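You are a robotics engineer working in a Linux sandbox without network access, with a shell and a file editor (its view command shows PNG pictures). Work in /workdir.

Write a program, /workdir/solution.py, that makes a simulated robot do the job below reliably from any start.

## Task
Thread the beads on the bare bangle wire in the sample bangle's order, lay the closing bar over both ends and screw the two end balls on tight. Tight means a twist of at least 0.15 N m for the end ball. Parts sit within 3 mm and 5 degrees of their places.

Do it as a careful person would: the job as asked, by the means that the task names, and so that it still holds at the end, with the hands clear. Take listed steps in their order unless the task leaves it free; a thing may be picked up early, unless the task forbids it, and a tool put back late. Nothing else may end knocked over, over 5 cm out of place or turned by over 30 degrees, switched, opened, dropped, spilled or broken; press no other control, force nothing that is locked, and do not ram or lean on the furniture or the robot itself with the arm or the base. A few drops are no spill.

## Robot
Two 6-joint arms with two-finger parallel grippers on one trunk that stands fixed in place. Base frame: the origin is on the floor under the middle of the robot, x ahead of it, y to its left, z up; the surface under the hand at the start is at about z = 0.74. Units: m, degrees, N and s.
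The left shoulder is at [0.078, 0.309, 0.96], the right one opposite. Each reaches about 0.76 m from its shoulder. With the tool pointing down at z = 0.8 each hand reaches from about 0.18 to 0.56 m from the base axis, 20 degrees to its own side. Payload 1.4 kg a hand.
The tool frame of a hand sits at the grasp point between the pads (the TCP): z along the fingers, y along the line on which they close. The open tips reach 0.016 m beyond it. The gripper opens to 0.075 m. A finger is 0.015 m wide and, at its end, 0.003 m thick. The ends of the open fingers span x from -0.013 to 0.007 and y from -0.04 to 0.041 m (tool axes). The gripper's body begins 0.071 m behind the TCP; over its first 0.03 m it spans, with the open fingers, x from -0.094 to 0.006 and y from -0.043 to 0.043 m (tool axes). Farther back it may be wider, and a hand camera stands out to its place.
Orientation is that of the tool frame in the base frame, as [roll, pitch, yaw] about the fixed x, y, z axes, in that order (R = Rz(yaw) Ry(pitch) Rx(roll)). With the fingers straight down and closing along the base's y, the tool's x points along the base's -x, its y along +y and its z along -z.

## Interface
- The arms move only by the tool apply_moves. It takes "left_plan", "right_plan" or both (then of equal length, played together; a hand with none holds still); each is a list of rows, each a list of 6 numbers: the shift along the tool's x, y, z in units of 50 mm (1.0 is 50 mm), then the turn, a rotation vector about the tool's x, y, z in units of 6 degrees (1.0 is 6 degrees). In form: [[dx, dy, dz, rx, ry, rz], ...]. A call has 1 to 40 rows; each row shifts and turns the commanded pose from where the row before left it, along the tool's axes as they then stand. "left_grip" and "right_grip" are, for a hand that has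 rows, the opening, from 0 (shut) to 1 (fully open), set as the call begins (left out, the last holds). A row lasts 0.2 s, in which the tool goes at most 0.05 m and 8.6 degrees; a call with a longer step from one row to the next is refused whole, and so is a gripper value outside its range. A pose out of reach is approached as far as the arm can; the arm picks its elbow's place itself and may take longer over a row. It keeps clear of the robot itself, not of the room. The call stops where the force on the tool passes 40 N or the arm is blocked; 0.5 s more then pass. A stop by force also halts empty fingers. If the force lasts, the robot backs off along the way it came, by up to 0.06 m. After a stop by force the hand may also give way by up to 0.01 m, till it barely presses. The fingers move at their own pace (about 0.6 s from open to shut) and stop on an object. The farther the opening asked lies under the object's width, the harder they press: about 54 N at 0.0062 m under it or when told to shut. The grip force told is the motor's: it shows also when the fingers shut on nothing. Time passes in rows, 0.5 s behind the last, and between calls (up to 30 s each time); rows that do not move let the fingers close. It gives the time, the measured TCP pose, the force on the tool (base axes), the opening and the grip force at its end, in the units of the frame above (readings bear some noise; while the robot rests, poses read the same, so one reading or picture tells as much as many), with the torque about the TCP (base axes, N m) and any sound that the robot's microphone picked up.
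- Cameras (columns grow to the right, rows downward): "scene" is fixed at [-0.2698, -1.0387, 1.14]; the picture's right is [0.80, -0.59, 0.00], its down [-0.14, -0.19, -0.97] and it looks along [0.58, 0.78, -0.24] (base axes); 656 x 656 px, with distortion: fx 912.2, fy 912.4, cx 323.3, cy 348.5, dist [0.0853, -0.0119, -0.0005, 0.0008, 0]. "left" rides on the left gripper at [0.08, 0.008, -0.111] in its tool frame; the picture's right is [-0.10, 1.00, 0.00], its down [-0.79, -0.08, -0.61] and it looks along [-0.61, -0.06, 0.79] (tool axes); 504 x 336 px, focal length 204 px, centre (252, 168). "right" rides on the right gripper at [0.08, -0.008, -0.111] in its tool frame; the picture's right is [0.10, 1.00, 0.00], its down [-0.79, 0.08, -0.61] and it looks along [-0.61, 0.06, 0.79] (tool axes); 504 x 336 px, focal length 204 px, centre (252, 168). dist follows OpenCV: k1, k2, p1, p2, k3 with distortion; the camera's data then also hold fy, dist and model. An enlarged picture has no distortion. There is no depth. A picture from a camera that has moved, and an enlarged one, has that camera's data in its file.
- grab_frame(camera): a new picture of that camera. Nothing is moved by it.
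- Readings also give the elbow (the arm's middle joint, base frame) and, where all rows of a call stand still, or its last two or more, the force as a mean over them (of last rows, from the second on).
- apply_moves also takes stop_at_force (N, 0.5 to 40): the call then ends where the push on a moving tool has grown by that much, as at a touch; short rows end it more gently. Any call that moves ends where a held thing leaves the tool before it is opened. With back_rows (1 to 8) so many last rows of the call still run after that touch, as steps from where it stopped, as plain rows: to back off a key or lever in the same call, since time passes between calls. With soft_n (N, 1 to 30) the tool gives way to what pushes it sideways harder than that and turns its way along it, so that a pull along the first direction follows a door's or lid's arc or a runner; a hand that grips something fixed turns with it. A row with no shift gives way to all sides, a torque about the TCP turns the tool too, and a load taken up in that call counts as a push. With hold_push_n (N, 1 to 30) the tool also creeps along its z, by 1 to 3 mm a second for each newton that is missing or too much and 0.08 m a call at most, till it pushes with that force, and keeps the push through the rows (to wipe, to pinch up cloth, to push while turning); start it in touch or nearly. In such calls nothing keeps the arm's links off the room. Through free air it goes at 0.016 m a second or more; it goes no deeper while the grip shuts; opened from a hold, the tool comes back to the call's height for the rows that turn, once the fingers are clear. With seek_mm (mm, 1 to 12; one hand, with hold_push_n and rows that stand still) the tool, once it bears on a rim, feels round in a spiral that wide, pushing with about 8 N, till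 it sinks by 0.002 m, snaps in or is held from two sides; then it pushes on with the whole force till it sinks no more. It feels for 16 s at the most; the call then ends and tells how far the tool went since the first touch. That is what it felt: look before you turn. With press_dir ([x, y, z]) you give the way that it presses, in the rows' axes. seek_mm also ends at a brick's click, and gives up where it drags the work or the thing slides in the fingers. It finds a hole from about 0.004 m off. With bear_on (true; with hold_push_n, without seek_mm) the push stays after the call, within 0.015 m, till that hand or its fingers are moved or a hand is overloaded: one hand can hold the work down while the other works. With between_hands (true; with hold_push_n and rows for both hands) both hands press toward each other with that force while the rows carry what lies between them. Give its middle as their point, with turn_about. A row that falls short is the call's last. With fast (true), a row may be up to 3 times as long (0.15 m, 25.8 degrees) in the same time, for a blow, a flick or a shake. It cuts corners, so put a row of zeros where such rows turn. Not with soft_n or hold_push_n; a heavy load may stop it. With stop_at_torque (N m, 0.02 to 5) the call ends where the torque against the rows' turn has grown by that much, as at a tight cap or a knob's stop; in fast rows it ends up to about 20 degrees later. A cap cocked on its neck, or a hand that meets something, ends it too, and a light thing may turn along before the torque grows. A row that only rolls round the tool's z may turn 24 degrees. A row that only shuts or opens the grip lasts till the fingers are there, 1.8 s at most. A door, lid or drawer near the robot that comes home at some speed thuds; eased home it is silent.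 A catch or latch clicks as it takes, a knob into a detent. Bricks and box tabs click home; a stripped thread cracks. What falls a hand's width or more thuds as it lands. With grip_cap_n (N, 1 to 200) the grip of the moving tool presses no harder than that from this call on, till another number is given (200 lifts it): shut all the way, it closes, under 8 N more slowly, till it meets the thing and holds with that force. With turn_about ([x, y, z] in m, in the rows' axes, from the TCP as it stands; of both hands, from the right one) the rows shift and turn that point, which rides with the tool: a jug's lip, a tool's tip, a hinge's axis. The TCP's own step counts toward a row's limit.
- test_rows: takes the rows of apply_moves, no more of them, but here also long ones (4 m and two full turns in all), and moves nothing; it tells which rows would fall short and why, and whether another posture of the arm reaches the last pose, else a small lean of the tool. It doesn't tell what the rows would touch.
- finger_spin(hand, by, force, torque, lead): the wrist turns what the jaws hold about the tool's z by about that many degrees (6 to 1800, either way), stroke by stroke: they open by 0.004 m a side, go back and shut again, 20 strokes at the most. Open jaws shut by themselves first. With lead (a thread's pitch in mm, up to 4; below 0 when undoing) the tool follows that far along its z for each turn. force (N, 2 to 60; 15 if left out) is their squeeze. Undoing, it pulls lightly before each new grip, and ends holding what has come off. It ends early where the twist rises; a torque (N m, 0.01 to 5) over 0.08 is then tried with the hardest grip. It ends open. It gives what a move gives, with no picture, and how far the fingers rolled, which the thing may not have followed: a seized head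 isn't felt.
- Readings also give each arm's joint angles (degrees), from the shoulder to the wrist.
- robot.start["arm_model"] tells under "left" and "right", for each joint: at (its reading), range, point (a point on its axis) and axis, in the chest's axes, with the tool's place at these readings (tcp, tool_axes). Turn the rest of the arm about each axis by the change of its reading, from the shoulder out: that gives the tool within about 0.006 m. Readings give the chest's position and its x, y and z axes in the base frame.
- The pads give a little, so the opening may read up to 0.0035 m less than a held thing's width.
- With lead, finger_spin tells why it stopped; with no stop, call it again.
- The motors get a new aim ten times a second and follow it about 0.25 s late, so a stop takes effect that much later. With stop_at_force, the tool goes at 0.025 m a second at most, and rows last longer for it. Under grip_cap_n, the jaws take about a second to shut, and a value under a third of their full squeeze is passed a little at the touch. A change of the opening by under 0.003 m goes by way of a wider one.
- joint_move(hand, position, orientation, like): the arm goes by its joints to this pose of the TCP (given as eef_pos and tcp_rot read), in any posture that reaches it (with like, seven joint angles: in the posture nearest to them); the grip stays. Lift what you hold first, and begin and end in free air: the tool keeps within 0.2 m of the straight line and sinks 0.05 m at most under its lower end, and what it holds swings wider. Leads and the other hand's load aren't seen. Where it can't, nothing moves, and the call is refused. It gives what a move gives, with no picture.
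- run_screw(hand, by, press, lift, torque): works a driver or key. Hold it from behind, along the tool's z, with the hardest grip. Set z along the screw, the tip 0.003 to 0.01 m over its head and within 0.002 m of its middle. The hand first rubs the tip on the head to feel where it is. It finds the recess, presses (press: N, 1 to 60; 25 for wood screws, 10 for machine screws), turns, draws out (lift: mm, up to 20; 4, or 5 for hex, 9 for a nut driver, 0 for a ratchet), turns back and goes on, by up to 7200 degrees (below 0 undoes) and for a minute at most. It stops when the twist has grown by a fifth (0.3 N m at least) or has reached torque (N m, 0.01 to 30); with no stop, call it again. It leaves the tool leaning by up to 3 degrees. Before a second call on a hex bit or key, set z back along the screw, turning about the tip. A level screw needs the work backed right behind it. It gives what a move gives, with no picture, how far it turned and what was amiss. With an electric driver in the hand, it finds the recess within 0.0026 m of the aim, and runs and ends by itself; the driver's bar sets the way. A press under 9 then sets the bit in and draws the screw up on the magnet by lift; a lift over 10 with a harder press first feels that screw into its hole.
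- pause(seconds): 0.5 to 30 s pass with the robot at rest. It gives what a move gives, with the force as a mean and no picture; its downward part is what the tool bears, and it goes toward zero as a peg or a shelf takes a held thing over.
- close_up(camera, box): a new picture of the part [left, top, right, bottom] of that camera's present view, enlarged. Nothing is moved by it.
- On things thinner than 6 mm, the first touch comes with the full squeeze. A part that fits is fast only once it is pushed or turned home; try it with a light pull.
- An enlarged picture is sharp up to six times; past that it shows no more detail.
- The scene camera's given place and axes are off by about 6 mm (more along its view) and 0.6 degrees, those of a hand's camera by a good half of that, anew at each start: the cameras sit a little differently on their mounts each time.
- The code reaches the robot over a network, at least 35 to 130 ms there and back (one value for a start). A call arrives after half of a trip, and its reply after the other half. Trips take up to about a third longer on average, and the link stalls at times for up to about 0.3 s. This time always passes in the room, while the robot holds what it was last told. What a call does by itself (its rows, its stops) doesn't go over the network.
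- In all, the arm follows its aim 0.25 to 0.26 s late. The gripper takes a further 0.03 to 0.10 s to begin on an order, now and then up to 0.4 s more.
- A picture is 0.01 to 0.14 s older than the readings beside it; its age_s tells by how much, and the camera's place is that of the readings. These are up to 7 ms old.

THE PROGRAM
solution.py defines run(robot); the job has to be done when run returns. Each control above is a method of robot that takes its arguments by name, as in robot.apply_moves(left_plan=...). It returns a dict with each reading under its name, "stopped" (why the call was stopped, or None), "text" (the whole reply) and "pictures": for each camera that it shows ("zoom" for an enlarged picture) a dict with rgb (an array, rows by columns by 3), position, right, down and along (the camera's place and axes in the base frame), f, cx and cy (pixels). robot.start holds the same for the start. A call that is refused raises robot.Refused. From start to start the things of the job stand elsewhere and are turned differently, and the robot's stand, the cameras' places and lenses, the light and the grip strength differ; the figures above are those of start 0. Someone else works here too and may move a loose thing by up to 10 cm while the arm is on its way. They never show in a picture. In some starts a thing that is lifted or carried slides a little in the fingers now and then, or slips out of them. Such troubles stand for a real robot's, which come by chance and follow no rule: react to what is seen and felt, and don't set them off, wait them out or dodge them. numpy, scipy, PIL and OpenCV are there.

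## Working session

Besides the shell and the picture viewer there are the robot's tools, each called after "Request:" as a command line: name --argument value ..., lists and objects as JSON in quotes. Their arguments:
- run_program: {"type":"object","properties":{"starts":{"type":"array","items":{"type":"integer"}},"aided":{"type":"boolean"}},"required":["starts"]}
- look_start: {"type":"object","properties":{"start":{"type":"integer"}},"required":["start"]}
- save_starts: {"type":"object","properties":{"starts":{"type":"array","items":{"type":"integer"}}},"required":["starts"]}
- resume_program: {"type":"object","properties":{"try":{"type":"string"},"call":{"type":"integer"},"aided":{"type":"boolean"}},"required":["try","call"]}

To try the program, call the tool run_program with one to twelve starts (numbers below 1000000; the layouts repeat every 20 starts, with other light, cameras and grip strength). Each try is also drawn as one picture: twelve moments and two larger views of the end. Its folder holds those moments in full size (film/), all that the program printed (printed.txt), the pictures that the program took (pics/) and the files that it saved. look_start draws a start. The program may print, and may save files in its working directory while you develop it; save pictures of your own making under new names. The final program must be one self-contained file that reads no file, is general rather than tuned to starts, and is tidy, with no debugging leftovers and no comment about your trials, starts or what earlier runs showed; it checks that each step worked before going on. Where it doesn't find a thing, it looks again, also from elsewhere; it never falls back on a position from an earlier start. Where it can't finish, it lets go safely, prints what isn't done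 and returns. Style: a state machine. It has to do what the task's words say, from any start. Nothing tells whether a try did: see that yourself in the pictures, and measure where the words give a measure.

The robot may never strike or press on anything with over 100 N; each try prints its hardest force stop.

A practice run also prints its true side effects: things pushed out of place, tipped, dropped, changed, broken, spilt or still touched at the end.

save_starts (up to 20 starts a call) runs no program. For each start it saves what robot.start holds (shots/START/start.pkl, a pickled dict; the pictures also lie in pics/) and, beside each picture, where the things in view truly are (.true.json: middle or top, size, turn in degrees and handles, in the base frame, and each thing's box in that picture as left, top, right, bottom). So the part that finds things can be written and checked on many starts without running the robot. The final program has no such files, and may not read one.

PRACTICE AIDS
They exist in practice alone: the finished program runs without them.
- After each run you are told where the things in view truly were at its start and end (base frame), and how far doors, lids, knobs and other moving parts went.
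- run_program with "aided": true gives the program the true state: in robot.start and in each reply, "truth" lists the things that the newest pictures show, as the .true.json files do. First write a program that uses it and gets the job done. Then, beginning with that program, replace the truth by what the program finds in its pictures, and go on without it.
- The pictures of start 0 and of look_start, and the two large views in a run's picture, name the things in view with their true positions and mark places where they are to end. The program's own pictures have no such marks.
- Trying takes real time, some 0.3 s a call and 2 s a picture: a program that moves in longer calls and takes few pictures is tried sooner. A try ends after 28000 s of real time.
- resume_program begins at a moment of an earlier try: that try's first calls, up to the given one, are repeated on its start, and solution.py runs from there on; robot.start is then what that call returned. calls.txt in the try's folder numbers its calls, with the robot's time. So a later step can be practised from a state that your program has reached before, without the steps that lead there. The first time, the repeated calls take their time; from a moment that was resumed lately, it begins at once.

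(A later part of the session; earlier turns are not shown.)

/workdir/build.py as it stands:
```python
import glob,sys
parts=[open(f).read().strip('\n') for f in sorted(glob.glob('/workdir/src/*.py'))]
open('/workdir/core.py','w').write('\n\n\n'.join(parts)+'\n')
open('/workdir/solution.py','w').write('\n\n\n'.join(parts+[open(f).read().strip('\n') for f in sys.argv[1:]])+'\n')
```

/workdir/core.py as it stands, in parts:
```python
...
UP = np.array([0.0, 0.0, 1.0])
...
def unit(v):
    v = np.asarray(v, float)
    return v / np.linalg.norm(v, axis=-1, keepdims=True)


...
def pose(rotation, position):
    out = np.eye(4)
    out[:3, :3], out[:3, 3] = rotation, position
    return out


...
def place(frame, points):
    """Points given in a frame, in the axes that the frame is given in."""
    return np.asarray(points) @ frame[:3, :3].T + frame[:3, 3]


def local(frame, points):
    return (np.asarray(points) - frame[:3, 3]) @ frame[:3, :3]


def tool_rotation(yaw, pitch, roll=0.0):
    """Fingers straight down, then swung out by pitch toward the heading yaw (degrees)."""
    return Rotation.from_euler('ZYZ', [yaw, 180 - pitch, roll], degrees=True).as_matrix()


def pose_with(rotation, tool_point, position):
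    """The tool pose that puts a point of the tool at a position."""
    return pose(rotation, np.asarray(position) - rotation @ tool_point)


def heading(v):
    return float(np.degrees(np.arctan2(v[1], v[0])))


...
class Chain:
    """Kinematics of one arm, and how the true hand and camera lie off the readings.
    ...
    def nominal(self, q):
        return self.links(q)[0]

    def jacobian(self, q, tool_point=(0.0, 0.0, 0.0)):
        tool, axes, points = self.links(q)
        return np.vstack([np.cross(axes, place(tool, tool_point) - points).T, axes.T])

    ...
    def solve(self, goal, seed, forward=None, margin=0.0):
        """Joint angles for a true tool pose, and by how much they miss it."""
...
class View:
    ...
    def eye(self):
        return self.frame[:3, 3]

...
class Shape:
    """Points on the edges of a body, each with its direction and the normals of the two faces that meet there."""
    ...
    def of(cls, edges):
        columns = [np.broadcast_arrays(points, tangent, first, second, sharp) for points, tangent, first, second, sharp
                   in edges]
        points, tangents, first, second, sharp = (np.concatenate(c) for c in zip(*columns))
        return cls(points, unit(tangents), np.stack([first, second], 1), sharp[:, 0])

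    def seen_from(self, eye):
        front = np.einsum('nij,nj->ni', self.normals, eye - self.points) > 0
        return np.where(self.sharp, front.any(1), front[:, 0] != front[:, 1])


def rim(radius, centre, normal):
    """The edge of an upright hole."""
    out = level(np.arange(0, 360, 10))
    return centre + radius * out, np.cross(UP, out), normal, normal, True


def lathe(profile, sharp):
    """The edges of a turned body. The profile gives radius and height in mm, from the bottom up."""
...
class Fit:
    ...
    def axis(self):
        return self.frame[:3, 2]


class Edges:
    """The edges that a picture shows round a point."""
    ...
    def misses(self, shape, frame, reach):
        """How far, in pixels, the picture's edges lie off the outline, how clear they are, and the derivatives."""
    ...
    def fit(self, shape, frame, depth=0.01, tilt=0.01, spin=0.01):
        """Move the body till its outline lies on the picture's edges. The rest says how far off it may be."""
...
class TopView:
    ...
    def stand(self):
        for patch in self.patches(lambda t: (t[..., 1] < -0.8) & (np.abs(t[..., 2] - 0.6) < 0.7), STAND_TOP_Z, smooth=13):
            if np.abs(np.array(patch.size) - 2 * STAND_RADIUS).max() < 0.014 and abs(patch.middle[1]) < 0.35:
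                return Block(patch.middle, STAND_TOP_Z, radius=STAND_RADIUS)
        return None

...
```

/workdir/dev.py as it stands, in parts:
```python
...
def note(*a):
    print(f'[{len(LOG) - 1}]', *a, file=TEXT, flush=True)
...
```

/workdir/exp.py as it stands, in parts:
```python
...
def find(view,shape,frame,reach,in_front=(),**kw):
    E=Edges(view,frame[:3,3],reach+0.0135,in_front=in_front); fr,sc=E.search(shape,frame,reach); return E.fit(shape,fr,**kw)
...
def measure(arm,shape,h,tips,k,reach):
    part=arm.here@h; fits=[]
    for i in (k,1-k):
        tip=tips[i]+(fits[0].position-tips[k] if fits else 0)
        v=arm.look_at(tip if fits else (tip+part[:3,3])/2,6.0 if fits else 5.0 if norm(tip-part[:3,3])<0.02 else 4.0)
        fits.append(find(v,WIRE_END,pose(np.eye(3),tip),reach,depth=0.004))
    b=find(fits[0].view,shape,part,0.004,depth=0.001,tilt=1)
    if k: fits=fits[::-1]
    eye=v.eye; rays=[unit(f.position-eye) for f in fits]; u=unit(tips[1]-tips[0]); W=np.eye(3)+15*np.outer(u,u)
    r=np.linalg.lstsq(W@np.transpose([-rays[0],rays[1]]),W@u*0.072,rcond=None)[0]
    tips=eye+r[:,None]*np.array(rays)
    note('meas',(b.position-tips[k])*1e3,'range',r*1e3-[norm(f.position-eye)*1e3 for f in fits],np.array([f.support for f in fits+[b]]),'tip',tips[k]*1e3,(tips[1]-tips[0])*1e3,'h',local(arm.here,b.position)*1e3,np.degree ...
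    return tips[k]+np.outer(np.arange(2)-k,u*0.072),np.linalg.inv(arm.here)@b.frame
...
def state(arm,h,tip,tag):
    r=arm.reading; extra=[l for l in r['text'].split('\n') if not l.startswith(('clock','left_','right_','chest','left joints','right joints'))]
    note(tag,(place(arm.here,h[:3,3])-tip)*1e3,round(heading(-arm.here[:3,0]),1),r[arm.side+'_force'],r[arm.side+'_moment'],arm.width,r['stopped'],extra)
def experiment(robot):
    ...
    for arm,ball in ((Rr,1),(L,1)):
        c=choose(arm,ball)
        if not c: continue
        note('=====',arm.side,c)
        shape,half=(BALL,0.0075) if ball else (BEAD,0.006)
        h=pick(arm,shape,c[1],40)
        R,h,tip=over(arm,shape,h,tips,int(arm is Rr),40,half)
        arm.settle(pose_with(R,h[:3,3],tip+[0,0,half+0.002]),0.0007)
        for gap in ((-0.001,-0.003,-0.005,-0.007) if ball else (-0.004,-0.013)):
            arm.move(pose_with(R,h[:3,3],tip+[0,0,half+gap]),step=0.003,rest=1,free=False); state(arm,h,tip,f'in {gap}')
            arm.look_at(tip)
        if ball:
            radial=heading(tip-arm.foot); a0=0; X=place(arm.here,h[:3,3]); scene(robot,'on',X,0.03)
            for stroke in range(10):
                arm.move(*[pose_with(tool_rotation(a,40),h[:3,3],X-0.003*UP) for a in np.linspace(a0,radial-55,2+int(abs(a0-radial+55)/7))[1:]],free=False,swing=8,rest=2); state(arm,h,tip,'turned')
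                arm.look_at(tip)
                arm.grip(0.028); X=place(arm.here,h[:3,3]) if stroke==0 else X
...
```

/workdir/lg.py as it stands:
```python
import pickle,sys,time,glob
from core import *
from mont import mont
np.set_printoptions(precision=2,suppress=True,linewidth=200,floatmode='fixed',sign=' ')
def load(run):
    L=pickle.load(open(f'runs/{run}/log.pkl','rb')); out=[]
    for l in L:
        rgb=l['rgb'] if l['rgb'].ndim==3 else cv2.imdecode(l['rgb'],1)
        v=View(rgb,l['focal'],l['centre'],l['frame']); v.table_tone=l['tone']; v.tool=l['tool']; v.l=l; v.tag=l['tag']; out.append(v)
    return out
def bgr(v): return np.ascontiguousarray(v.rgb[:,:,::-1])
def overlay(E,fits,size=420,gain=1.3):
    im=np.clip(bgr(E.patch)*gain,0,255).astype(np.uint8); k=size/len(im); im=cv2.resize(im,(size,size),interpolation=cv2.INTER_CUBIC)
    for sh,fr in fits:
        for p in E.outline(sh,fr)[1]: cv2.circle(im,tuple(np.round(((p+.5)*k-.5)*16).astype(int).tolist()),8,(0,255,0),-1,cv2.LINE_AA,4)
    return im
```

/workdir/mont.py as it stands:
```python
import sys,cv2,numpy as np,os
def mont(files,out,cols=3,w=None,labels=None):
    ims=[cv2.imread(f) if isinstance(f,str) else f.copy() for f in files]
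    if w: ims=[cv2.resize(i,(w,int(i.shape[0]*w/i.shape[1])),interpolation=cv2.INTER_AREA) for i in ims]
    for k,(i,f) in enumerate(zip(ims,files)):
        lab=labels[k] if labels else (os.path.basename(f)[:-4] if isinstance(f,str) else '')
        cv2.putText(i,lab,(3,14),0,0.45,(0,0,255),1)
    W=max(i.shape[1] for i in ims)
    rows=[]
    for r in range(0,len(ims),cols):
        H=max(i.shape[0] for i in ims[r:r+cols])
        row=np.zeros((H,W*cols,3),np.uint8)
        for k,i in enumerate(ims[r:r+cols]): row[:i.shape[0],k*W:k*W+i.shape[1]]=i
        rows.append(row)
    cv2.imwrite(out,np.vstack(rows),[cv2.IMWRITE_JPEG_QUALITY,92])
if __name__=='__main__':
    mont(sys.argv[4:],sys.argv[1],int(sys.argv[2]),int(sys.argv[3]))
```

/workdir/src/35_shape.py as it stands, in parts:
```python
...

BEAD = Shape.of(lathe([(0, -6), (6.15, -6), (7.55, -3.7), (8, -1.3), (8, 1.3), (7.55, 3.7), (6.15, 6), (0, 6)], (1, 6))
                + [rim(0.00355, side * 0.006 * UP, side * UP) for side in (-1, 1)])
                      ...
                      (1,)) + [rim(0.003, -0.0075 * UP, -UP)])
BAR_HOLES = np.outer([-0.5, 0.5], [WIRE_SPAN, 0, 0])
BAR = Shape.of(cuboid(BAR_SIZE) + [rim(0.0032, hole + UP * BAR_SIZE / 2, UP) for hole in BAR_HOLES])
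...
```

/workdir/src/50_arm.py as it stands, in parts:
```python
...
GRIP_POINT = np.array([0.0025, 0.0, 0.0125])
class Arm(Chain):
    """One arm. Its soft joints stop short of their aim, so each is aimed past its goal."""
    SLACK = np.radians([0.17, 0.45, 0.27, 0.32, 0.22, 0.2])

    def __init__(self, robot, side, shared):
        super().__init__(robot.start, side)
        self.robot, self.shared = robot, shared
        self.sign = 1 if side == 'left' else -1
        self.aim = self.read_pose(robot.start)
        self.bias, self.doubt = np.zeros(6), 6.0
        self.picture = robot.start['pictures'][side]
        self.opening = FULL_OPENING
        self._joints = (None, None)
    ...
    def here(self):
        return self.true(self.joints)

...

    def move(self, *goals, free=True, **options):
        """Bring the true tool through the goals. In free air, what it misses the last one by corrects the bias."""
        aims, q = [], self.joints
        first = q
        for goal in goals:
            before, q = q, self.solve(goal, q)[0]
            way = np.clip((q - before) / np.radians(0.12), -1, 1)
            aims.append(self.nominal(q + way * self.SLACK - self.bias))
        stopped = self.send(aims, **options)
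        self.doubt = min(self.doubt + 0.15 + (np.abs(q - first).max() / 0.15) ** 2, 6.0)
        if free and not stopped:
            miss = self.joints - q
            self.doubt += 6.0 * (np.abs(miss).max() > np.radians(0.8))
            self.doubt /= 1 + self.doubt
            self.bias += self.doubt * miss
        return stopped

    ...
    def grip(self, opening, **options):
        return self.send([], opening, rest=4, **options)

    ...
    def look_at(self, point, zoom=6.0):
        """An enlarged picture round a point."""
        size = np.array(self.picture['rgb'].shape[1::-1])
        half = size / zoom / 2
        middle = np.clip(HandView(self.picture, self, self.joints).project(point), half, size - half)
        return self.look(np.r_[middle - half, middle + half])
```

View /workdir/tmp/a.jpg

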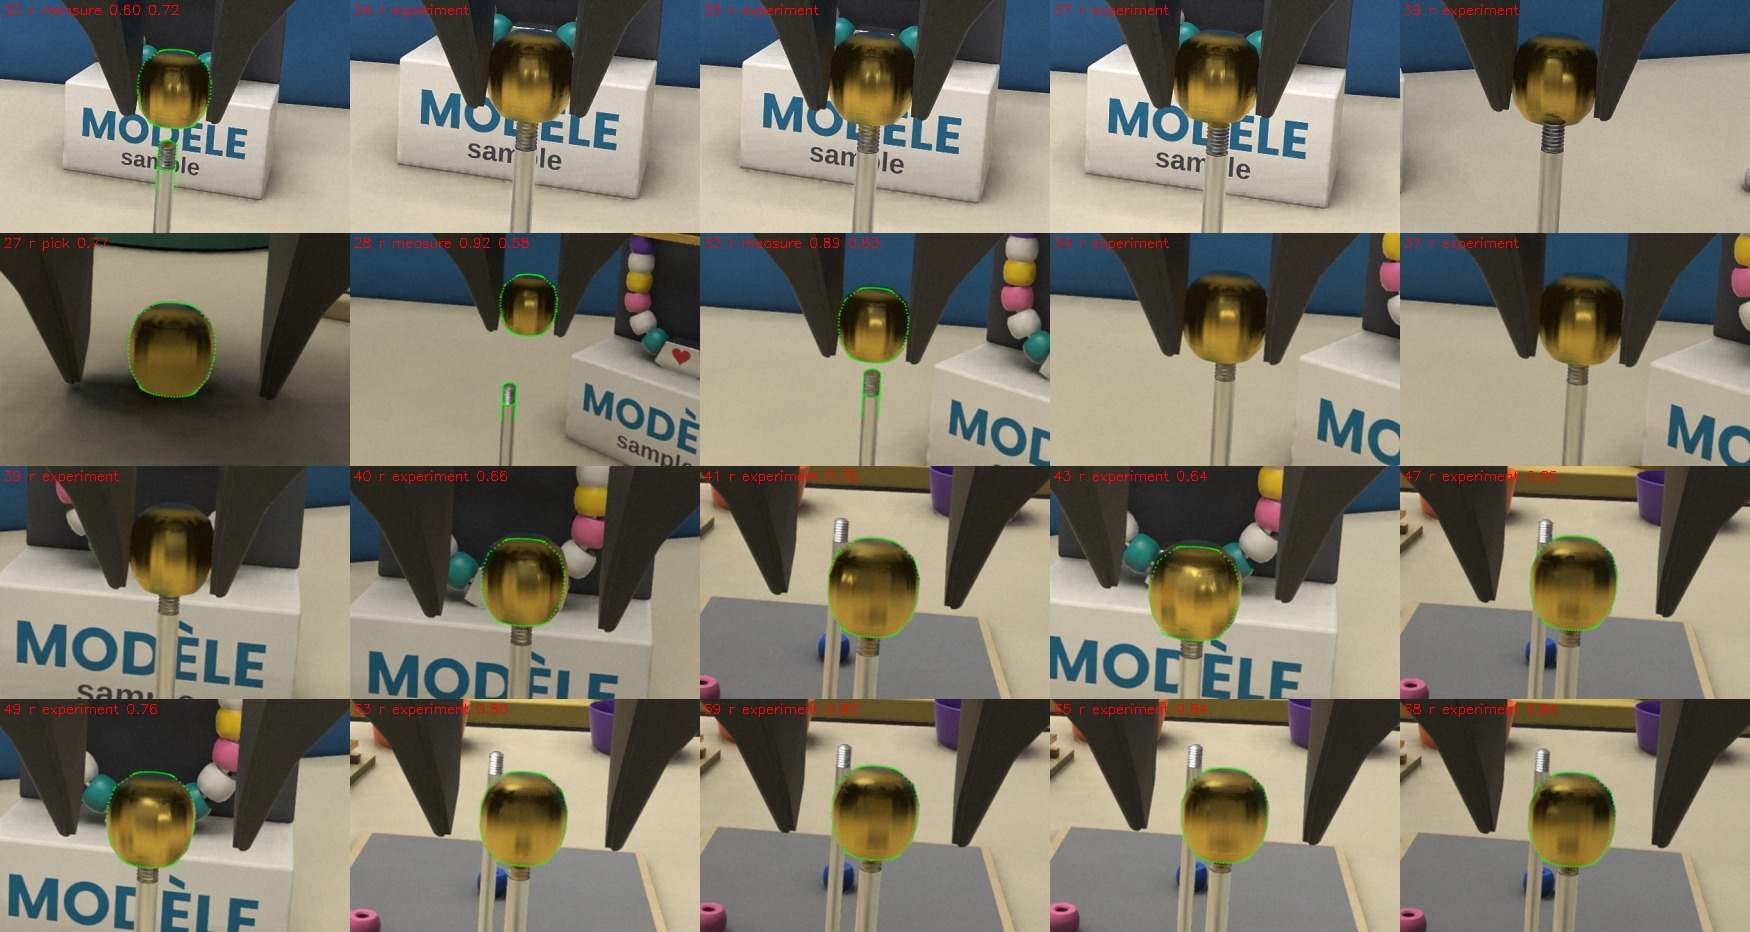

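```bash
cd /workdir && cat > an15.py <<'EOF'
from lg import *
import core
def data(name,runs):
    out=[]
    for r in runs:
        for v in load(r):
            for n,fr,sup in v.l.get('fits',[]):
                if n==name and sup>0.7 and v.l['width']>0.025 and (v.tag.endswith('pick') or name=='BALL'): out.append((Edges(v,fr[:3,3],0.0125),fr))
    return out
def calib(D,make,p,fix):
    p=np.array(p,float)
    for it in range(6):
        sh=make(p); H=np.eye(len(p))*30; g=np.zeros(len(p)); sup=[];tl=[];zs=[]
        for k,(E,fr) in enumerate(D):
            f=E.fit(sh,pose(np.eye(3),fr[:3,3]),tilt=3); fr=f.frame; D[k]=(E,fr); sup.append(f.support); tl.append(np.degrees(f.axis@unit((fr[:3,3]-E.view.eye)*[1,1,0]))); zs.append(fr[2,3])
            m,c,J=E.misses(sh,fr,3); seen=sh.seen_from(local(fr,E.view.eye)); w=c/(1+(m/0.8)**2)
            Jp=np.array([np.sum(((make(p+1e-4*e).points-sh.points)[seen]@fr[:3,:3].T)*J[:,:3],1)/1e-4 for e in np.eye(len(p))]).T
            A=(J.T*w)@J+np.eye(6)*1e-1; B=(J.T*w)@Jp; Ai=np.linalg.inv(A)
            H+=(Jp.T*w)@Jp-B.T@Ai@B; g+=(Jp.T*w)@m-B.T@Ai@((J.T*w)@m)
        for i in fix: H[i,i]+=1e9
        p+=np.linalg.solve(H,g)*1.3; print(p,round(np.mean(sup),3),'tilt',np.round([np.mean(tl),np.std(tl)],2))
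    print(np.round(np.array(zs)*1e3,1))
D=data('BALL',['009_start0','009_start6','012_start0','012_start6','008_start9']); print(len(D))
calib(D,lambda p:Shape.of(lathe([(0,p[1])]+list(p.reshape(-1,2))+[(0,p[-1])],(1,))),np.ravel([(5.35,-7.5),(7.4,-4.2),(8,-1.2),(8,2.0),(7.0,5.2),(3.9,7.9)]),[1,4])
D=data('BEAD',['009_start0','009_start6','008_start9','008_start1']); print(len(D))
calib(D[::2],lambda p:Shape.of(lathe([(0,-p[1]),(p[0],-p[1]),(p[2],-p[3]),(p[4],-p[5]),(p[4],p[5]),(p[2],p[3]),(p[0],p[1]),(0,p[1])],(1,6))+[rim(p[6]/1e3,p[1]/1e3*UP,UP)]),[6.15,6,7.55,3.7,8,1.3,3.55],[4])
EOF
python3 an15.py
```

```text
33
[ 5.56 -7.50  7.39 -4.60  8.00 -1.38  8.00  1.85  6.86  5.23  4.13  7.63] 0.8 tilt [ 2.09  0.76]
[ 5.65 -7.50  7.37 -4.96  8.00 -1.57  8.00  1.78  6.84  5.25  4.19  7.53] 0.841 tilt [ 0.36  0.97]
[ 5.63 -7.50  7.35 -5.09  8.00 -1.70  8.00  1.81  6.84  5.33  4.20  7.57] 0.871 tilt [-0.62  1.15]
[ 5.63 -7.50  7.37 -5.06  8.00 -1.79  8.01  1.83  6.85  5.38  4.19  7.62] 0.868 tilt [-0.67  1.15]
[ 5.62 -7.50  7.37 -5.07  8.00 -1.87  8.02  1.85  6.86  5.41  4.18  7.65] 0.869 tilt [-0.51  1.17]
[ 5.62 -7.50  7.36 -5.08  8.00 -1.92  8.02  1.85  6.86  5.43  4.19  7.67] 0.873 tilt [-0.41  1.17]
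[ 749.20  750.70  750.90  751.20  747.20  748.00  748.30  748.20  750.00  750.50  750.90  751.00  748.20  748.90  749.50  749.60  870.90  870.80  870.70  871.40  870.30  871.10  869.60  869.60
  870.00  870.70  869.60  869.80  868.90  749.50  749.20  749.60  749.70]
42
[ 6.18  6.09  7.56  3.82  8.00  1.48  3.52] 0.794 tilt [ 0.72  0.27]
[ 6.20  6.13  7.54  3.93  8.00  1.59  3.52] 0.829 tilt [ 0.58  0.28]
[ 6.21  6.14  7.52  4.01  8.00  1.65  3.52] 0.83 tilt [ 0.56  0.29]
[ 6.21  6.15  7.51  4.04  8.00  1.68  3.52] 0.828 tilt [ 0.56  0.30]
[ 6.21  6.15  7.50  4.06  8.00  1.69  3.52] 0.825 tilt [ 0.57  0.30]
[ 6.21  6.15  7.49  4.08  8.00  1.71  3.52] 0.824 tilt [ 0.58  0.31]
[ 755.40  755.60  754.70  755.90  750.80  750.70  748.80  750.40  746.30  746.70  753.80  754.20  753.70  755.60  755.50  751.20  752.40  752.20  744.20  745.50  751.20]
```

```bash
cd /workdir && cat > an14.py <<'EOF'
from lg import *
for st in (0,6):
  o=pickle.load(open(f'runs/010_start{st}/fric.pkl','rb')); s=pickle.load(open(f'shots/{st}/start.pkl','rb'))
  for sd in ('left','right'):
    c=Chain(s,sd)
    D=[(q-q1,c.jacobian(q1).T@np.r_[F,M],np.sign(q1-q0)) for side,mode,q0,q,q1,F,M in o if side==sd and mode=='A']
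    e,t,w=map(np.array,zip(*D))
    print(st,sd,'kp',np.array([np.polyfit(w[:,j],t[:,j],1)[0]/np.polyfit(w[:,j],e[:,j],1)[0] for j in range(6)]),'fric',np.array([np.polyfit(w[:,j],t[:,j],1)[0] for j in range(6)]),'corr',np.array([np.corrcoef(e[:,j],t[:,j])[0,1] for j in range(6)]))
    D=[(q-q1,c.jacobian(q1).T@np.r_[F,M],np.r_[F,M]) for side,mode,q0,q,q1,F,M in o if side==sd and mode=='D']
    e,t,w=map(np.array,zip(*D)); print('    D tau',t.mean(0),t.std(0),w.std(0))
for r in ('012_start0','012_start6'):
    M=pickle.load(open(f'runs/{r}/moves.pkl','rb'))
    print(np.array([np.r_[np.degrees(np.abs(m[4]-m[3]).max()),m[7]*1e3] for m in M[17:] if m[2]]).T.round(1))
EOF
python3 an14.py
```

```text
0 left kp [ -59.18   -1.79 -176.79   -7.26   16.42  -15.63] fric [-0.13 -0.01 -0.48 -0.04  0.05 -0.04] corr [-0.74 -0.07 -0.65 -0.03  0.53 -0.59]
    D tau [ 0.33  0.19 -0.45 -0.43 -0.11  0.08] [ 0.41  0.50  1.50  1.03  0.17  0.11] [ 3.96  2.65  1.01  0.03  0.07  0.03]
0 right kp [-57.24  -6.17 -61.07  28.18  22.46 -12.62] fric [-0.15 -0.04 -0.20  0.13  0.06 -0.03] corr [-0.35 -0.04 -0.41  0.34  0.39 -0.52]
    D tau [ 0.11  0.40  0.30  0.08 -0.05  0.03] [ 0.35  0.44  1.08  0.69  0.14  0.08] [ 2.42  1.91  0.87  0.03  0.04  0.03]
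6 left kp [ -63.39    4.26 -254.97   30.15   19.07  -13.22] fric [-0.15  0.02 -0.67  0.15  0.06 -0.04] corr [-0.62 -0.38 -0.54  0.13  0.39 -0.64]
    D tau [ 0.07  0.33  0.21  0.04 -0.03  0.04] [ 0.22  0.37  1.04  0.72  0.09  0.06] [ 2.86  1.44  0.76  0.03  0.04  0.03]
6 right kp [ -51.75   -8.24 -240.03    5.40   17.72   -9.03] fric [-0.13 -0.05 -0.57  0.02  0.05 -0.03] corr [-0.62 -0.13 -0.36  0.01  0.31 -0.47]
    D tau [ 0.26  0.31  0.02 -0.11 -0.12  0.05] [ 0.29  0.28  0.50  0.33  0.11  0.04] [ 1.20  0.90  0.60  0.02  0.02  0.02]
[[  6.00   2.80   1.20   0.60   0.30  46.10  25.10   1.10   1.00   0.60   0.30 114.30]
 [  0.20  -0.50   0.30   1.10   0.00   0.00  -1.10   0.40  -0.90  -0.30  -0.40   1.30]
 [ -0.50  -0.20   1.30  -0.60   0.90  -0.60   1.20  -0.10  -1.10   0.30   0.40  -0.50]
 [ -1.10  -0.20   0.00   0.80   0.10   1.20  -0.50  -0.50  -0.40  -0.10  -0.40   1.00]]
[[  6.80   4.20   1.40  52.30  41.50   1.00   0.90   0.30   0.30   0.30   0.20   0.20 112.70 111.30 111.80 111.70 111.90 111.80 112.20 112.00 112.10 112.10]
 [  1.40  -0.40  -0.20   1.10   2.20  -0.20  -0.60  -0.30  -1.40   1.00   0.80  -0.20  -1.10  -0.60   0.80  -0.90   1.30  -0.20   0.40  -1.20   0.60   0.50]
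 [ -0.90   0.70  -0.10   2.20  -0.50  -0.30   0.60  -1.90  -0.40  -0.70  -0.60  -0.10   0.20  -0.00   0.10  -0.50  -0.10  -0.30  -0.20  -0.40  -0.10   0.50]
 [ -1.60  -0.10  -1.60   1.70  -1.50   1.60  -1.00  -0.60  -1.00   0.50   1.30  -0.20   1.10  -0.00  -0.30   0.00  -0.30  -0.90   0.40  -0.10   0.70  -0.10]]
```

```bash
cd /workdir && python3 - <<'EOF'
p='src/35_shape.py'; s=open(p).read()
old=s[s.index("BEAD = Shape"):s.index("BAR_HOLES")]
new='''BEAD = Shape.of(lathe([(0, -6), (6.08, -6), (7.35, -4), (7.85, -1.7), (7.85, 1.7), (7.35, 4), (6.08, 6), (0, 6)], (1, 6))
                + [rim(0.00345, side * 0.006 * UP, side * UP) for side in (-1, 1)])
BALL = Shape.of(lathe([(0, -7.5), (5.58, -7.5), (7.3, -5.1), (7.95, -2), (7.95, 1.75), (6.8, 5.3), (4.15, 7.5),
                       (0, 7.5)], (1,)) + [rim(0.003, -0.0075 * UP, -UP)])
'''
open(p,'w').write(s.replace(old,new))
p='src/50_arm.py'; s=open(p).read()
s=s.replace("free=True, **options):","free=True, press=0.0, **options):").replace('''            aims.append(self.nominal(q + way * self.SLACK - self.bias))''','''            strain = -press * self.jacobian(q, GRIP_POINT)[2] / self.STIFFNESS
            aims.append(self.nominal(q + way * self.SLACK + strain - self.bias))''').replace('''0.22, 0.2])
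''','''0.22, 0.2])
    STIFFNESS = np.array([100, 130, 130, 30, 25, 15])
''')
open(p,'w').write(s)
s=open('exp.py').read()
s=s.replace("0.004,depth=0.001,tilt=1)","0.004,depth=0.00003,tilt=0.2)")
a=s.index("        for gap in ((-0.001"); 
s=s[:a]+'''        for pr in (0.3,1.0,2.0):
            arm.move(pose_with(R,h[:3,3],tip+[0,0,half-0.001]),step=0.003,rest=1,free=False,press=pr); state(arm,h,tip,f'in {pr}')
            arm.look_at(tip)
        radial=heading(tip-arm.foot); a0=0; X=place(arm.here,h[:3,3]); X1=X
        opt=dict(stop_at_torque=0.2) if stand.middle[0]<0.52 else {}
        for stroke in range(26):
            A=np.linspace(0,1,2+int(abs(a0-radial+55)/7))[1:]
            arm.move(*[pose_with(tool_rotation(a0+t*(radial-55-a0),40),h[:3,3],X+t*(X1-X)) for t in A],free=False,swing=8,rest=2,press=2 if stroke==0 else 0,**opt); state(arm,h,tip,'turned')
            arm.grip(0.028)
            if stroke==0:
                X1=place(arm.here,h[:3,3]); arm.move(pose_with(tool_rotation(0,40),GRIP_POINT,X+0.003*UP)); v=arm.look_at(X); f=find(v,BALL,pose(np.eye(3),X),0.005,tilt=3,depth=0.01); note('   ball0',(f.position-tip)*1e3,f.support); arm.look_at(tip-[0,arm.sign*0.072,0])
            a1=heading(-arm.here[:3,0]); a0=radial+55
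            arm.move(*[pose_with(tool_rotation(a,40),np.array([.002,0,.0108]),X) for a in np.linspace(a1,a0,16)],swing=8,rest=1)
            f=find(arm.look_at(X),BALL,pose(np.eye(3),X),0.005,tilt=3,depth=0.004); note('   ball',(f.position-tip)*1e3,np.degrees(f.axis[:2]),round(f.support,2))
            if f.support<0.35: break
            X=f.position; h=np.linalg.inv(arm.here)@f.frame; arm.grip(0.0)
        return
'''
open('exp.py','w').write(s)
EOF
python3 build.py dev.py exp.py
```

```text
(no output)
```

Request:
run_program --starts '[0,6]' --aided true

```text
start 0: the program ran to its end; ended at 414 s after 200 calls; force stops 0; side effects: wb balll is still touched; picture: runs/013_start0/film.png
truly, at the start (base frame, m): teal bead middle [0.436, -0.423, 0.746], turned 170.0 degrees; white bead middle [0.319, -0.256, 0.746], turned -151.0 degrees; pink bead middle [0.463, 0.197, 0.753], turned -137.0 degrees; yellow bead middle [0.604, -0.072, 0.746], turned -130.0 degrees; white bead middle [0.708, -0.31, 0.746], turned 76.0 degrees; purple bead middle [0.375, 0.134, 0.746], turned 119.0 degrees; teal bead middle [0.554, -0.345, 0.753], turned 118.0 degrees; white bead middle [0.403, -0.029, 0.746], turned 104.0 degrees; pink bead middle [0.337, 0.032, 0.746], turned -112.0 degrees; yellow bead middle [0.42, 0.022, 0.746], turned 65.0 degrees; white bead middle [0.619, -0.274, 0.746], turned -125.0 degrees; purple bead middle [0.485, 0.316, 0.746], turned 163.0 degrees; closing bar middle [0.607, 0.388, 0.758], turned -56.0 degrees; end ball middle [0.397, -0.084, 0.747], turned -155.0 degrees; end ball middle [0.35, -0.089, 0.747], turned -29.0 degrees; orange bead middle [0.454, -0.277, 0.753], turned -90.0 degrees
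truly, at the end (base frame, m): teal bead middle [0.436, -0.423, 0.746], turned 170.0 degrees; white bead middle [0.319, -0.256, 0.746], turned -151.0 degrees; pink bead middle [0.463, 0.197, 0.753], turned -137.0 degrees; yellow bead middle [0.604, -0.072, 0.746], turned -130.0 degrees; white bead middle [0.708, -0.31, 0.746], turned 76.0 degrees; purple bead middle [0.375, 0.134, 0.746], turned 119.0 degrees; teal bead middle [0.554, -0.345, 0.753], turned 118.0 degrees; white bead middle [0.403, -0.029, 0.746], turned 104.0 degrees; pink bead middle [0.337, 0.032, 0.746], turned -112.0 degrees; yellow bead middle [0.42, 0.022, 0.746], turned 65.0 degrees; white bead middle [0.619, -0.274, 0.746], turned -125.0 degrees; purple bead middle [0.485, 0.316, 0.746], turned 163.0 degrees; closing bar middle [0.607, 0.388, 0.758], turned -56.0 degrees; end ball middle [0.496, -0.088, 0.87], turned -178.0 degrees; end ball middle [0.35, -0.089, 0.747], turned -29.0 degrees; bare bangle wire middle [0.497, -0.052, 0.821], turned -92.0 degrees

start 6: the program ran to its end; ended at 385 s after 200 calls; force stops 0; side effects: wb ballr is still touched; picture: runs/013_start6/film.png
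truly, at the start (base frame, m): teal bead middle [0.59, -0.29, 0.753], turned -131.0 degrees; white bead middle [0.373, -0.279, 0.746], turned -29.0 degrees; pink bead middle [0.803, 0.261, 0.746], turned 65.0 degrees; yellow bead middle [0.585, -0.199, 0.753], turned 49.0 degrees; white bead middle [0.59, -0.127, 0.748], turned 178.0 degrees; purple bead middle [0.477, 0.047, 0.753], turned 121.0 degrees; teal bead middle [0.414, -0.057, 0.746], turned -17.0 degrees; white bead middle [0.46, 0.299, 0.746], turned 106.0 degrees; pink bead middle [0.507, 0.116, 0.753], turned 76.0 degrees; yellow bead middle [0.345, -0.068, 0.746], turned 163.0 degrees; white bead middle [0.372, -0.325, 0.746], turned -175.0 degrees; purple bead middle [0.668, 0.042, 0.746], turned -87.0 degrees; closing bar middle [0.464, 0.391, 0.758], turned -102.0 degrees; end ball middle [0.378, 0.1, 0.747], turned -122.0 degrees; end ball middle [0.385, -0.147, 0.747], turned 4.0 degrees; red bead middle [0.488, -0.175, 0.753], turned -89.0 degrees
truly, at the end (base frame, m): teal bead middle [0.59, -0.29, 0.753], turned -131.0 degrees; white bead middle [0.373, -0.279, 0.746], turned -29.0 degrees; pink bead middle [0.803, 0.261, 0.746], turned 65.0 degrees; yellow bead middle [0.585, -0.199, 0.753], turned 49.0 degrees; purple bead middle [0.477, 0.047, 0.753], turned 121.0 degrees; teal bead middle [0.414, -0.057, 0.746], turned -17.0 degrees; white bead middle [0.46, 0.299, 0.746], turned 106.0 degrees; pink bead middle [0.507, 0.116, 0.753], turned 76.0 degrees; yellow bead middle [0.345, -0.068, 0.746], turned 163.0 degrees; white bead middle [0.372, -0.325, 0.746], turned -175.0 degrees; purple bead middle [0.668, 0.042, 0.746], turned -87.0 degrees; closing bar middle [0.464, 0.391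, 0.758], turned -102.0 degrees; end ball middle [0.378, 0.1, 0.747], turned -122.0 degrees; end ball middle [0.547, -0.087, 0.87], turned -22.0 degrees; bare bangle wire middle [0.548, -0.051, 0.821], turned -91.0 degrees; bangle vice middle [0.548, -0.051, 0.76], turned -91.0 degrees
```

```bash
cd /workdir && for s in 0 6; do sed 's/array//g' runs/013_start$s/trace.txt | grep -v 'pick' | cut -c1-190 | awk 'NR>4 && (NR<13 || NR>34)' | head -30; done
```

```text
[33] meas [ 0.84 -1.07 12.77] range [ 1.20  0.68] [ 0.96  0.66  0.74] tip [487.61 -83.57 868.70] [ -0.03 -72.00  -0.09] h [ 1.03 -0.23  9.82] [-0.04 -0.02]
[33] in 0.3 [ 0.18 -0.87  6.35] -0.2 [-6.2, -5.2, 1.0] [0.03, 0.03, 0.02] 0.0151 None []
[34] in 1.0 [-0.21 -0.48  6.86] -0.0 [-1.4, -1.1, -0.7] [0.04, -0.1, 0.0] 0.0151 None []
[35] in 2.0 [-0.02 -0.88  6.46] 0.1 [0.2, -0.3, 0.7] [-0.02, -0.03, -0.02] 0.0151 None []
[36] turned [ 0.67  1.77  6.54] -28.3 [-2.1, -2.6, -0.2] [0.06, -0.05, 0.02] 0.0151 None []
[37]    ball0 [ 2.46 -2.44  6.39] 0.82
[39]    ball [ 4.11 -3.35  5.33] [ 0.38 -0.50] 0.88
[39] turned [-0.70 -2.83  7.35] -27.5 [-1.9, -2.9, -0.3] [0.11, -0.09, 0.04] 0.0151 None []
[51]    ball [ 3.63 -4.15  2.39] [ 0.76 -1.33] 0.86
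[51] turned [ 0.48  0.03  4.18] -27.8 [-0.9, -2.1, -1.8] [0.07, 0.01, 0.07] 0.0152 None []
[52]    ball [ 3.38 -3.96  2.27] [ 0.83 -1.30] 0.76
[52] turned [ 1.25  1.99  3.67] -28.4 [-0.6, -3.2, -1.3] [0.09, -0.04, 0.04] 0.015 None []
[53]    ball [ 3.30 -4.02  1.80] [ 0.74 -1.31] 0.71
[53] turned [ 1.57  0.52  3.23] -28.0 [0.2, -2.8, -1.1] [0.02, -0.05, 0.06] 0.0151 None []
[54]    ball [ 3.28 -4.75  1.95] [ 0.56 -0.44] 0.75
[54] turned [ 0.55  1.08  3.01] -28.6 [-0.9, -2.8, -2.4] [0.07, -0.05, 0.01] 0.0151 None []
[55]    ball [ 3.59 -4.14  1.45] [ 0.56 -0.85] 0.81
[55] turned [ 1.64  1.09  2.93] -28.3 [0.6, -1.7, -1.2] [0.09, -0.01, 0.06] 0.0151 None []
[56]    ball [ 3.07 -4.40  1.52] [ 0.28 -0.64] 0.85
[56] turned [ 0.22  1.71  2.22] -28.5 [-0.3, -2.3, -1.1] [0.09, 0.01, 0.06] 0.0152 None []
[57]    ball [ 2.81 -4.26  1.21] [ 0.66 -0.50] 0.9
[57] turned [ 0.97  0.33  3.19] -28.2 [-0.5, -3.0, -2.1] [0.11, -0.07, 0.04] 0.0149 None []
[58]    ball [ 2.91 -4.29  0.88] [ 0.84 -0.58] 0.89
[58] turned [-3.36  1.95  2.19] -26.8 [-1.7, -2.0, -1.9] [0.02, 0.0, 0.13] 0.0149 None []
[59]    ball [ 2.59 -4.79  0.82] [ 1.16 -0.04] 0.82
[59] turned [-3.08  2.54  3.20] -27.2 [-1.1, -1.1, -1.7] [-0.03, -0.06, 0.09] 0.0149 None []
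[60]    ball [ 2.59 -5.10  1.10] [ 1.12 -0.21] 0.81
[60] turned [-4.18  2.41  1.82] -26.4 [-2.1, -1.6, -1.5] [0.07, 0.0, 0.1] 0.0149 None []
[61]    ball [ 2.60 -4.88  1.04] [ 0.90 -0.43] 0.76
[61] turned [-4.07  2.21  2.12] -26.8 [-1.7, -1.8, -1.8] [0.05, -0.02, 0.04] 0.0149 None []
[33] meas [-0.05 -0.30 12.28] range [-0.54 -1.09] [ 0.94  0.90  0.66] tip [542.36 -91.49 867.36] [ -0.11 -72.00  -0.27] h [ 1.52 -0.02 10.22] [ 0.06  0.09]
[33] in 0.3 [ 0.29 -0.12  5.78] -0.2 [-9.9, -4.9, -0.3] [-0.1, -0.17, -0.03] 0.015 None []
[34] in 1.0 [ 0.03  0.58  6.89] -0.0 [-2.0, -1.2, -1.7] [-0.08, -0.06, -0.02] 0.015 None []
[35] in 2.0 [ 0.30  0.06  6.39] -0.0 [-2.3, -0.5, 0.6] [0.02, -0.05, 0.0] 0.015 None []
[36] turned [ 0.59  1.89  6.19] -31.5 [-1.9, -1.8, 1.6] [0.0, 0.11, 0.03] 0.015 None []
[37]    ball0 [ 1.16 -0.10  7.02] 0.82
[39]    ball [ 1.99 -0.65  5.87] [ 0.66 -3.16] 0.85
[39] turned [-0.49  0.19  7.08] -31.8 [-2.8, -2.8, 0.0] [-0.06, 0.02, 0.06] 0.015 None []
[51]    ball [ 1.81 -1.56  3.24] [-0.02 -2.20] 0.9
[51] turned [ 0.77  2.11  3.29] -31.5 [-1.4, -1.7, -0.1] [-0.05, -0.03, 0.01] 0.015 None []
[52]    ball [ 1.71 -1.33  3.41] [ 0.08 -1.89] 0.89
[52] turned [ 0.41  2.84  3.83] -31.5 [-2.0, -2.5, 0.2] [0.15, -0.02, 0.09] 0.015 None []
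[53]    ball [ 1.64 -0.95  2.52] [ 0.49 -1.91] 0.83
[53] turned [ 1.45  2.40  3.14] -31.4 [-1.2, -1.5, 0.7] [-0.01, -0.01, 0.05] 0.015 None []
[54]    ball [ 1.66 -1.16  2.70] [ 0.07 -2.71] 0.84
[54] turned [ 0.01  0.94  2.84] -31.2 [-1.9, -2.7, -0.5] [-0.02, 0.04, 0.04] 0.015 None []
[55]    ball [ 1.62 -1.26  2.26] [ 1.42 -3.00] 0.83
[55] turned [ 0.89  1.28  2.37] -31.6 [-2.1, -3.1, -0.3] [-0.06, 0.01, 0.07] 0.0152 None []
[56]    ball [ 1.60 -1.58  2.11] [ 0.13 -2.59] 0.77
[56] turned [-0.46  2.67  1.86] -31.3 [-1.9, -3.4, -0.5] [-0.01, 0.0, 0.04] 0.0149 None []
[57]    ball [ 1.49 -1.69  1.98] [ 0.52 -1.99] 0.73
[57] turned [ 0.69  2.14  2.19] -31.2 [-0.2, -1.0, -1.1] [0.09, 0.02, 0.05] 0.015 None []
[58]    ball [ 1.38 -2.36  1.85] [ 0.18 -1.58] 0.86
[58] turned [-2.03  2.80  2.00] -30.7 [-0.8, -0.5, -0.4] [0.07, 0.04, 0.08] 0.015 None []
[59]    ball [ 1.32 -2.37  1.91] [ 0.16 -0.92] 0.89
[59] turned [-1.88  2.67  2.50] -30.8 [-2.0, -2.9, 0.1] [0.06, 0.0, 0.08] 0.015 None []
[60]    ball [ 1.10 -0.96  2.12] [-0.04 -1.18] 0.88
[60] turned [-1.14  2.25  2.98] -30.5 [-2.8, -3.7, -0.1] [0.0, 0.01, 0.07] 0.015 None []
[61]    ball [ 1.33 -1.81  1.73] [-0.29 -1.66] 0.88
[61] turned [-1.89  2.51  2.20] -30.9 [-2.7, -0.8, 0.7] [-0.03, 0.03, 0.03] 0.015 None []
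```

```bash
cd /workdir && cat > an14.py <<'EOF'
from lg import *
W=[];R=[]
for st in (0,6):
  o=pickle.load(open(f'runs/010_start{st}/fric.pkl','rb')); s=pickle.load(open(f'shots/{st}/start.pkl','rb'))
  for sd in ('left','right'):
    c=Chain(s,sd); m=np.array([1,1,1,1,1,1]) if sd=='left' else np.array([-1,1,1,1,-1,-1]); mw=np.ones(6) if sd=='left' else np.array([1,-1,1,-1,1,-1])
    D=[(np.degrees(q-q1)*m,np.r_[F,M]*mw,q1) for side,mode,q0,q,q1,F,M in o if side==sd and mode=='A']
    e,r,q=map(np.array,zip(*D)); W.append(e-e.mean(0)); R.append(r-r.mean(0)); print(r.mean(0),r.std(0))
    if sd=='left': J=c.jacobian(q[0])
W=np.vstack(W);R=np.vstack(R)
B=np.linalg.lstsq(W,R,rcond=None)[0]; print('per degree\n',B,'\nres',(R-W@B).std(0)); print('J^-T columns\n',-np.linalg.inv(J))
EOF
python3 an14.py; sed 's/array//g' runs/013_start0/trace.txt | grep turned | cut -c1-110 | head -12
```

```text
[-0.29  0.26 -0.03  0.01  0.00  0.01] [ 1.96  1.27  0.78  0.03  0.04  0.02]
[-0.12 -0.04 -0.26  0.00  0.00 -0.01] [ 2.23  1.79  0.85  0.03  0.05  0.05]
[-0.94  0.43 -0.16  0.00 -0.01  0.01] [ 2.35  1.65  1.09  0.03  0.05  0.04]
[ 0.23 -0.52  0.18  0.01  0.00  0.00] [ 1.99  1.00  0.96  0.03  0.04  0.03]
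per degree
 [[-4.33  5.06 -2.06 -0.06  0.08 -0.01]
 [-1.94  1.01  1.11  0.02  0.00 -0.02]
 [ 2.20 -1.67  1.58  0.01 -0.02 -0.05]
 [ 0.23 -0.70 -0.24 -0.04 -0.11 -0.02]
 [-1.99  3.19 -1.77 -0.06 -0.05 -0.05]
 [ 5.02 -7.37  3.18  0.12 -0.01  0.10]] 
res [ 1.70  1.17  0.73  0.02  0.03  0.04]
J^-T columns
 [[ 1.24  2.14 -0.00 -0.33  0.19 -0.16]
 [-3.13  1.96  0.96 -0.36 -0.58 -0.19]
 [ 4.30 -2.84  2.76  0.58  1.29  0.33]
 [-0.83  1.47 -3.72 -0.64 -1.61 -0.45]
 [ 0.74  1.27 -0.00 -0.89  0.52 -0.69]
 [ 1.06  1.82  0.00  0.26 -0.15 -0.99]]
[36] turned [ 0.67  1.77  6.54] -28.3 [-2.1, -2.6, -0.2] [0.06, -0.05, 0.02] 0.0151 None []
[39] turned [-0.70 -2.83  7.35] -27.5 [-1.9, -2.9, -0.3] [0.11, -0.09, 0.04] 0.0151 None []
[40] turned [ 0.96  2.11  7.18] -28.1 [5.1, 2.8, -0.5] [-0.02, 0.09, 0.09] 0.0151 None []
[41] turned [ 1.74  0.42  5.48] -27.9 [-0.4, -1.1, 0.1] [-0.03, 0.1, 0.06] 0.0149 None []
[42] turned [ 1.79  1.36  4.84] -28.1 [-1.2, -2.2, -0.6] [0.08, -0.05, 0.05] 0.0151 None []
[43] turned [ 0.92  1.72  3.59] -28.7 [-0.1, -2.3, -0.7] [0.03, -0.03, 0.03] 0.0149 None []
[44] turned [ 1.24  1.02  5.15] -28.6 [-1.5, -2.7, -1.7] [0.05, 0.02, 0.03] 0.0152 None []
[45] turned [ 0.91  1.32  4.06] -28.3 [-0.5, -1.5, -1.3] [0.03, 0.01, 0.06] 0.0151 None []
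[46] turned [ 1.19  0.91  5.03] -28.4 [-0.9, -2.2, -1.0] [0.02, 0.0, 0.01] 0.0151 None []
[47] turned [ 0.88  1.20  4.19] -28.2 [0.2, -1.7, -1.7] [0.09, 0.01, 0.0] 0.0151 None []
[48] turned [ 1.39  0.48  4.62] -28.3 [-0.6, -2.6, -2.3] [0.07, -0.08, 0.0] 0.015 None []
[49] turned [ 0.60  0.84  3.82] -28.2 [-0.7, -1.7, -0.4] [0.03, -0.06, 0.07] 0.0151 None []
```

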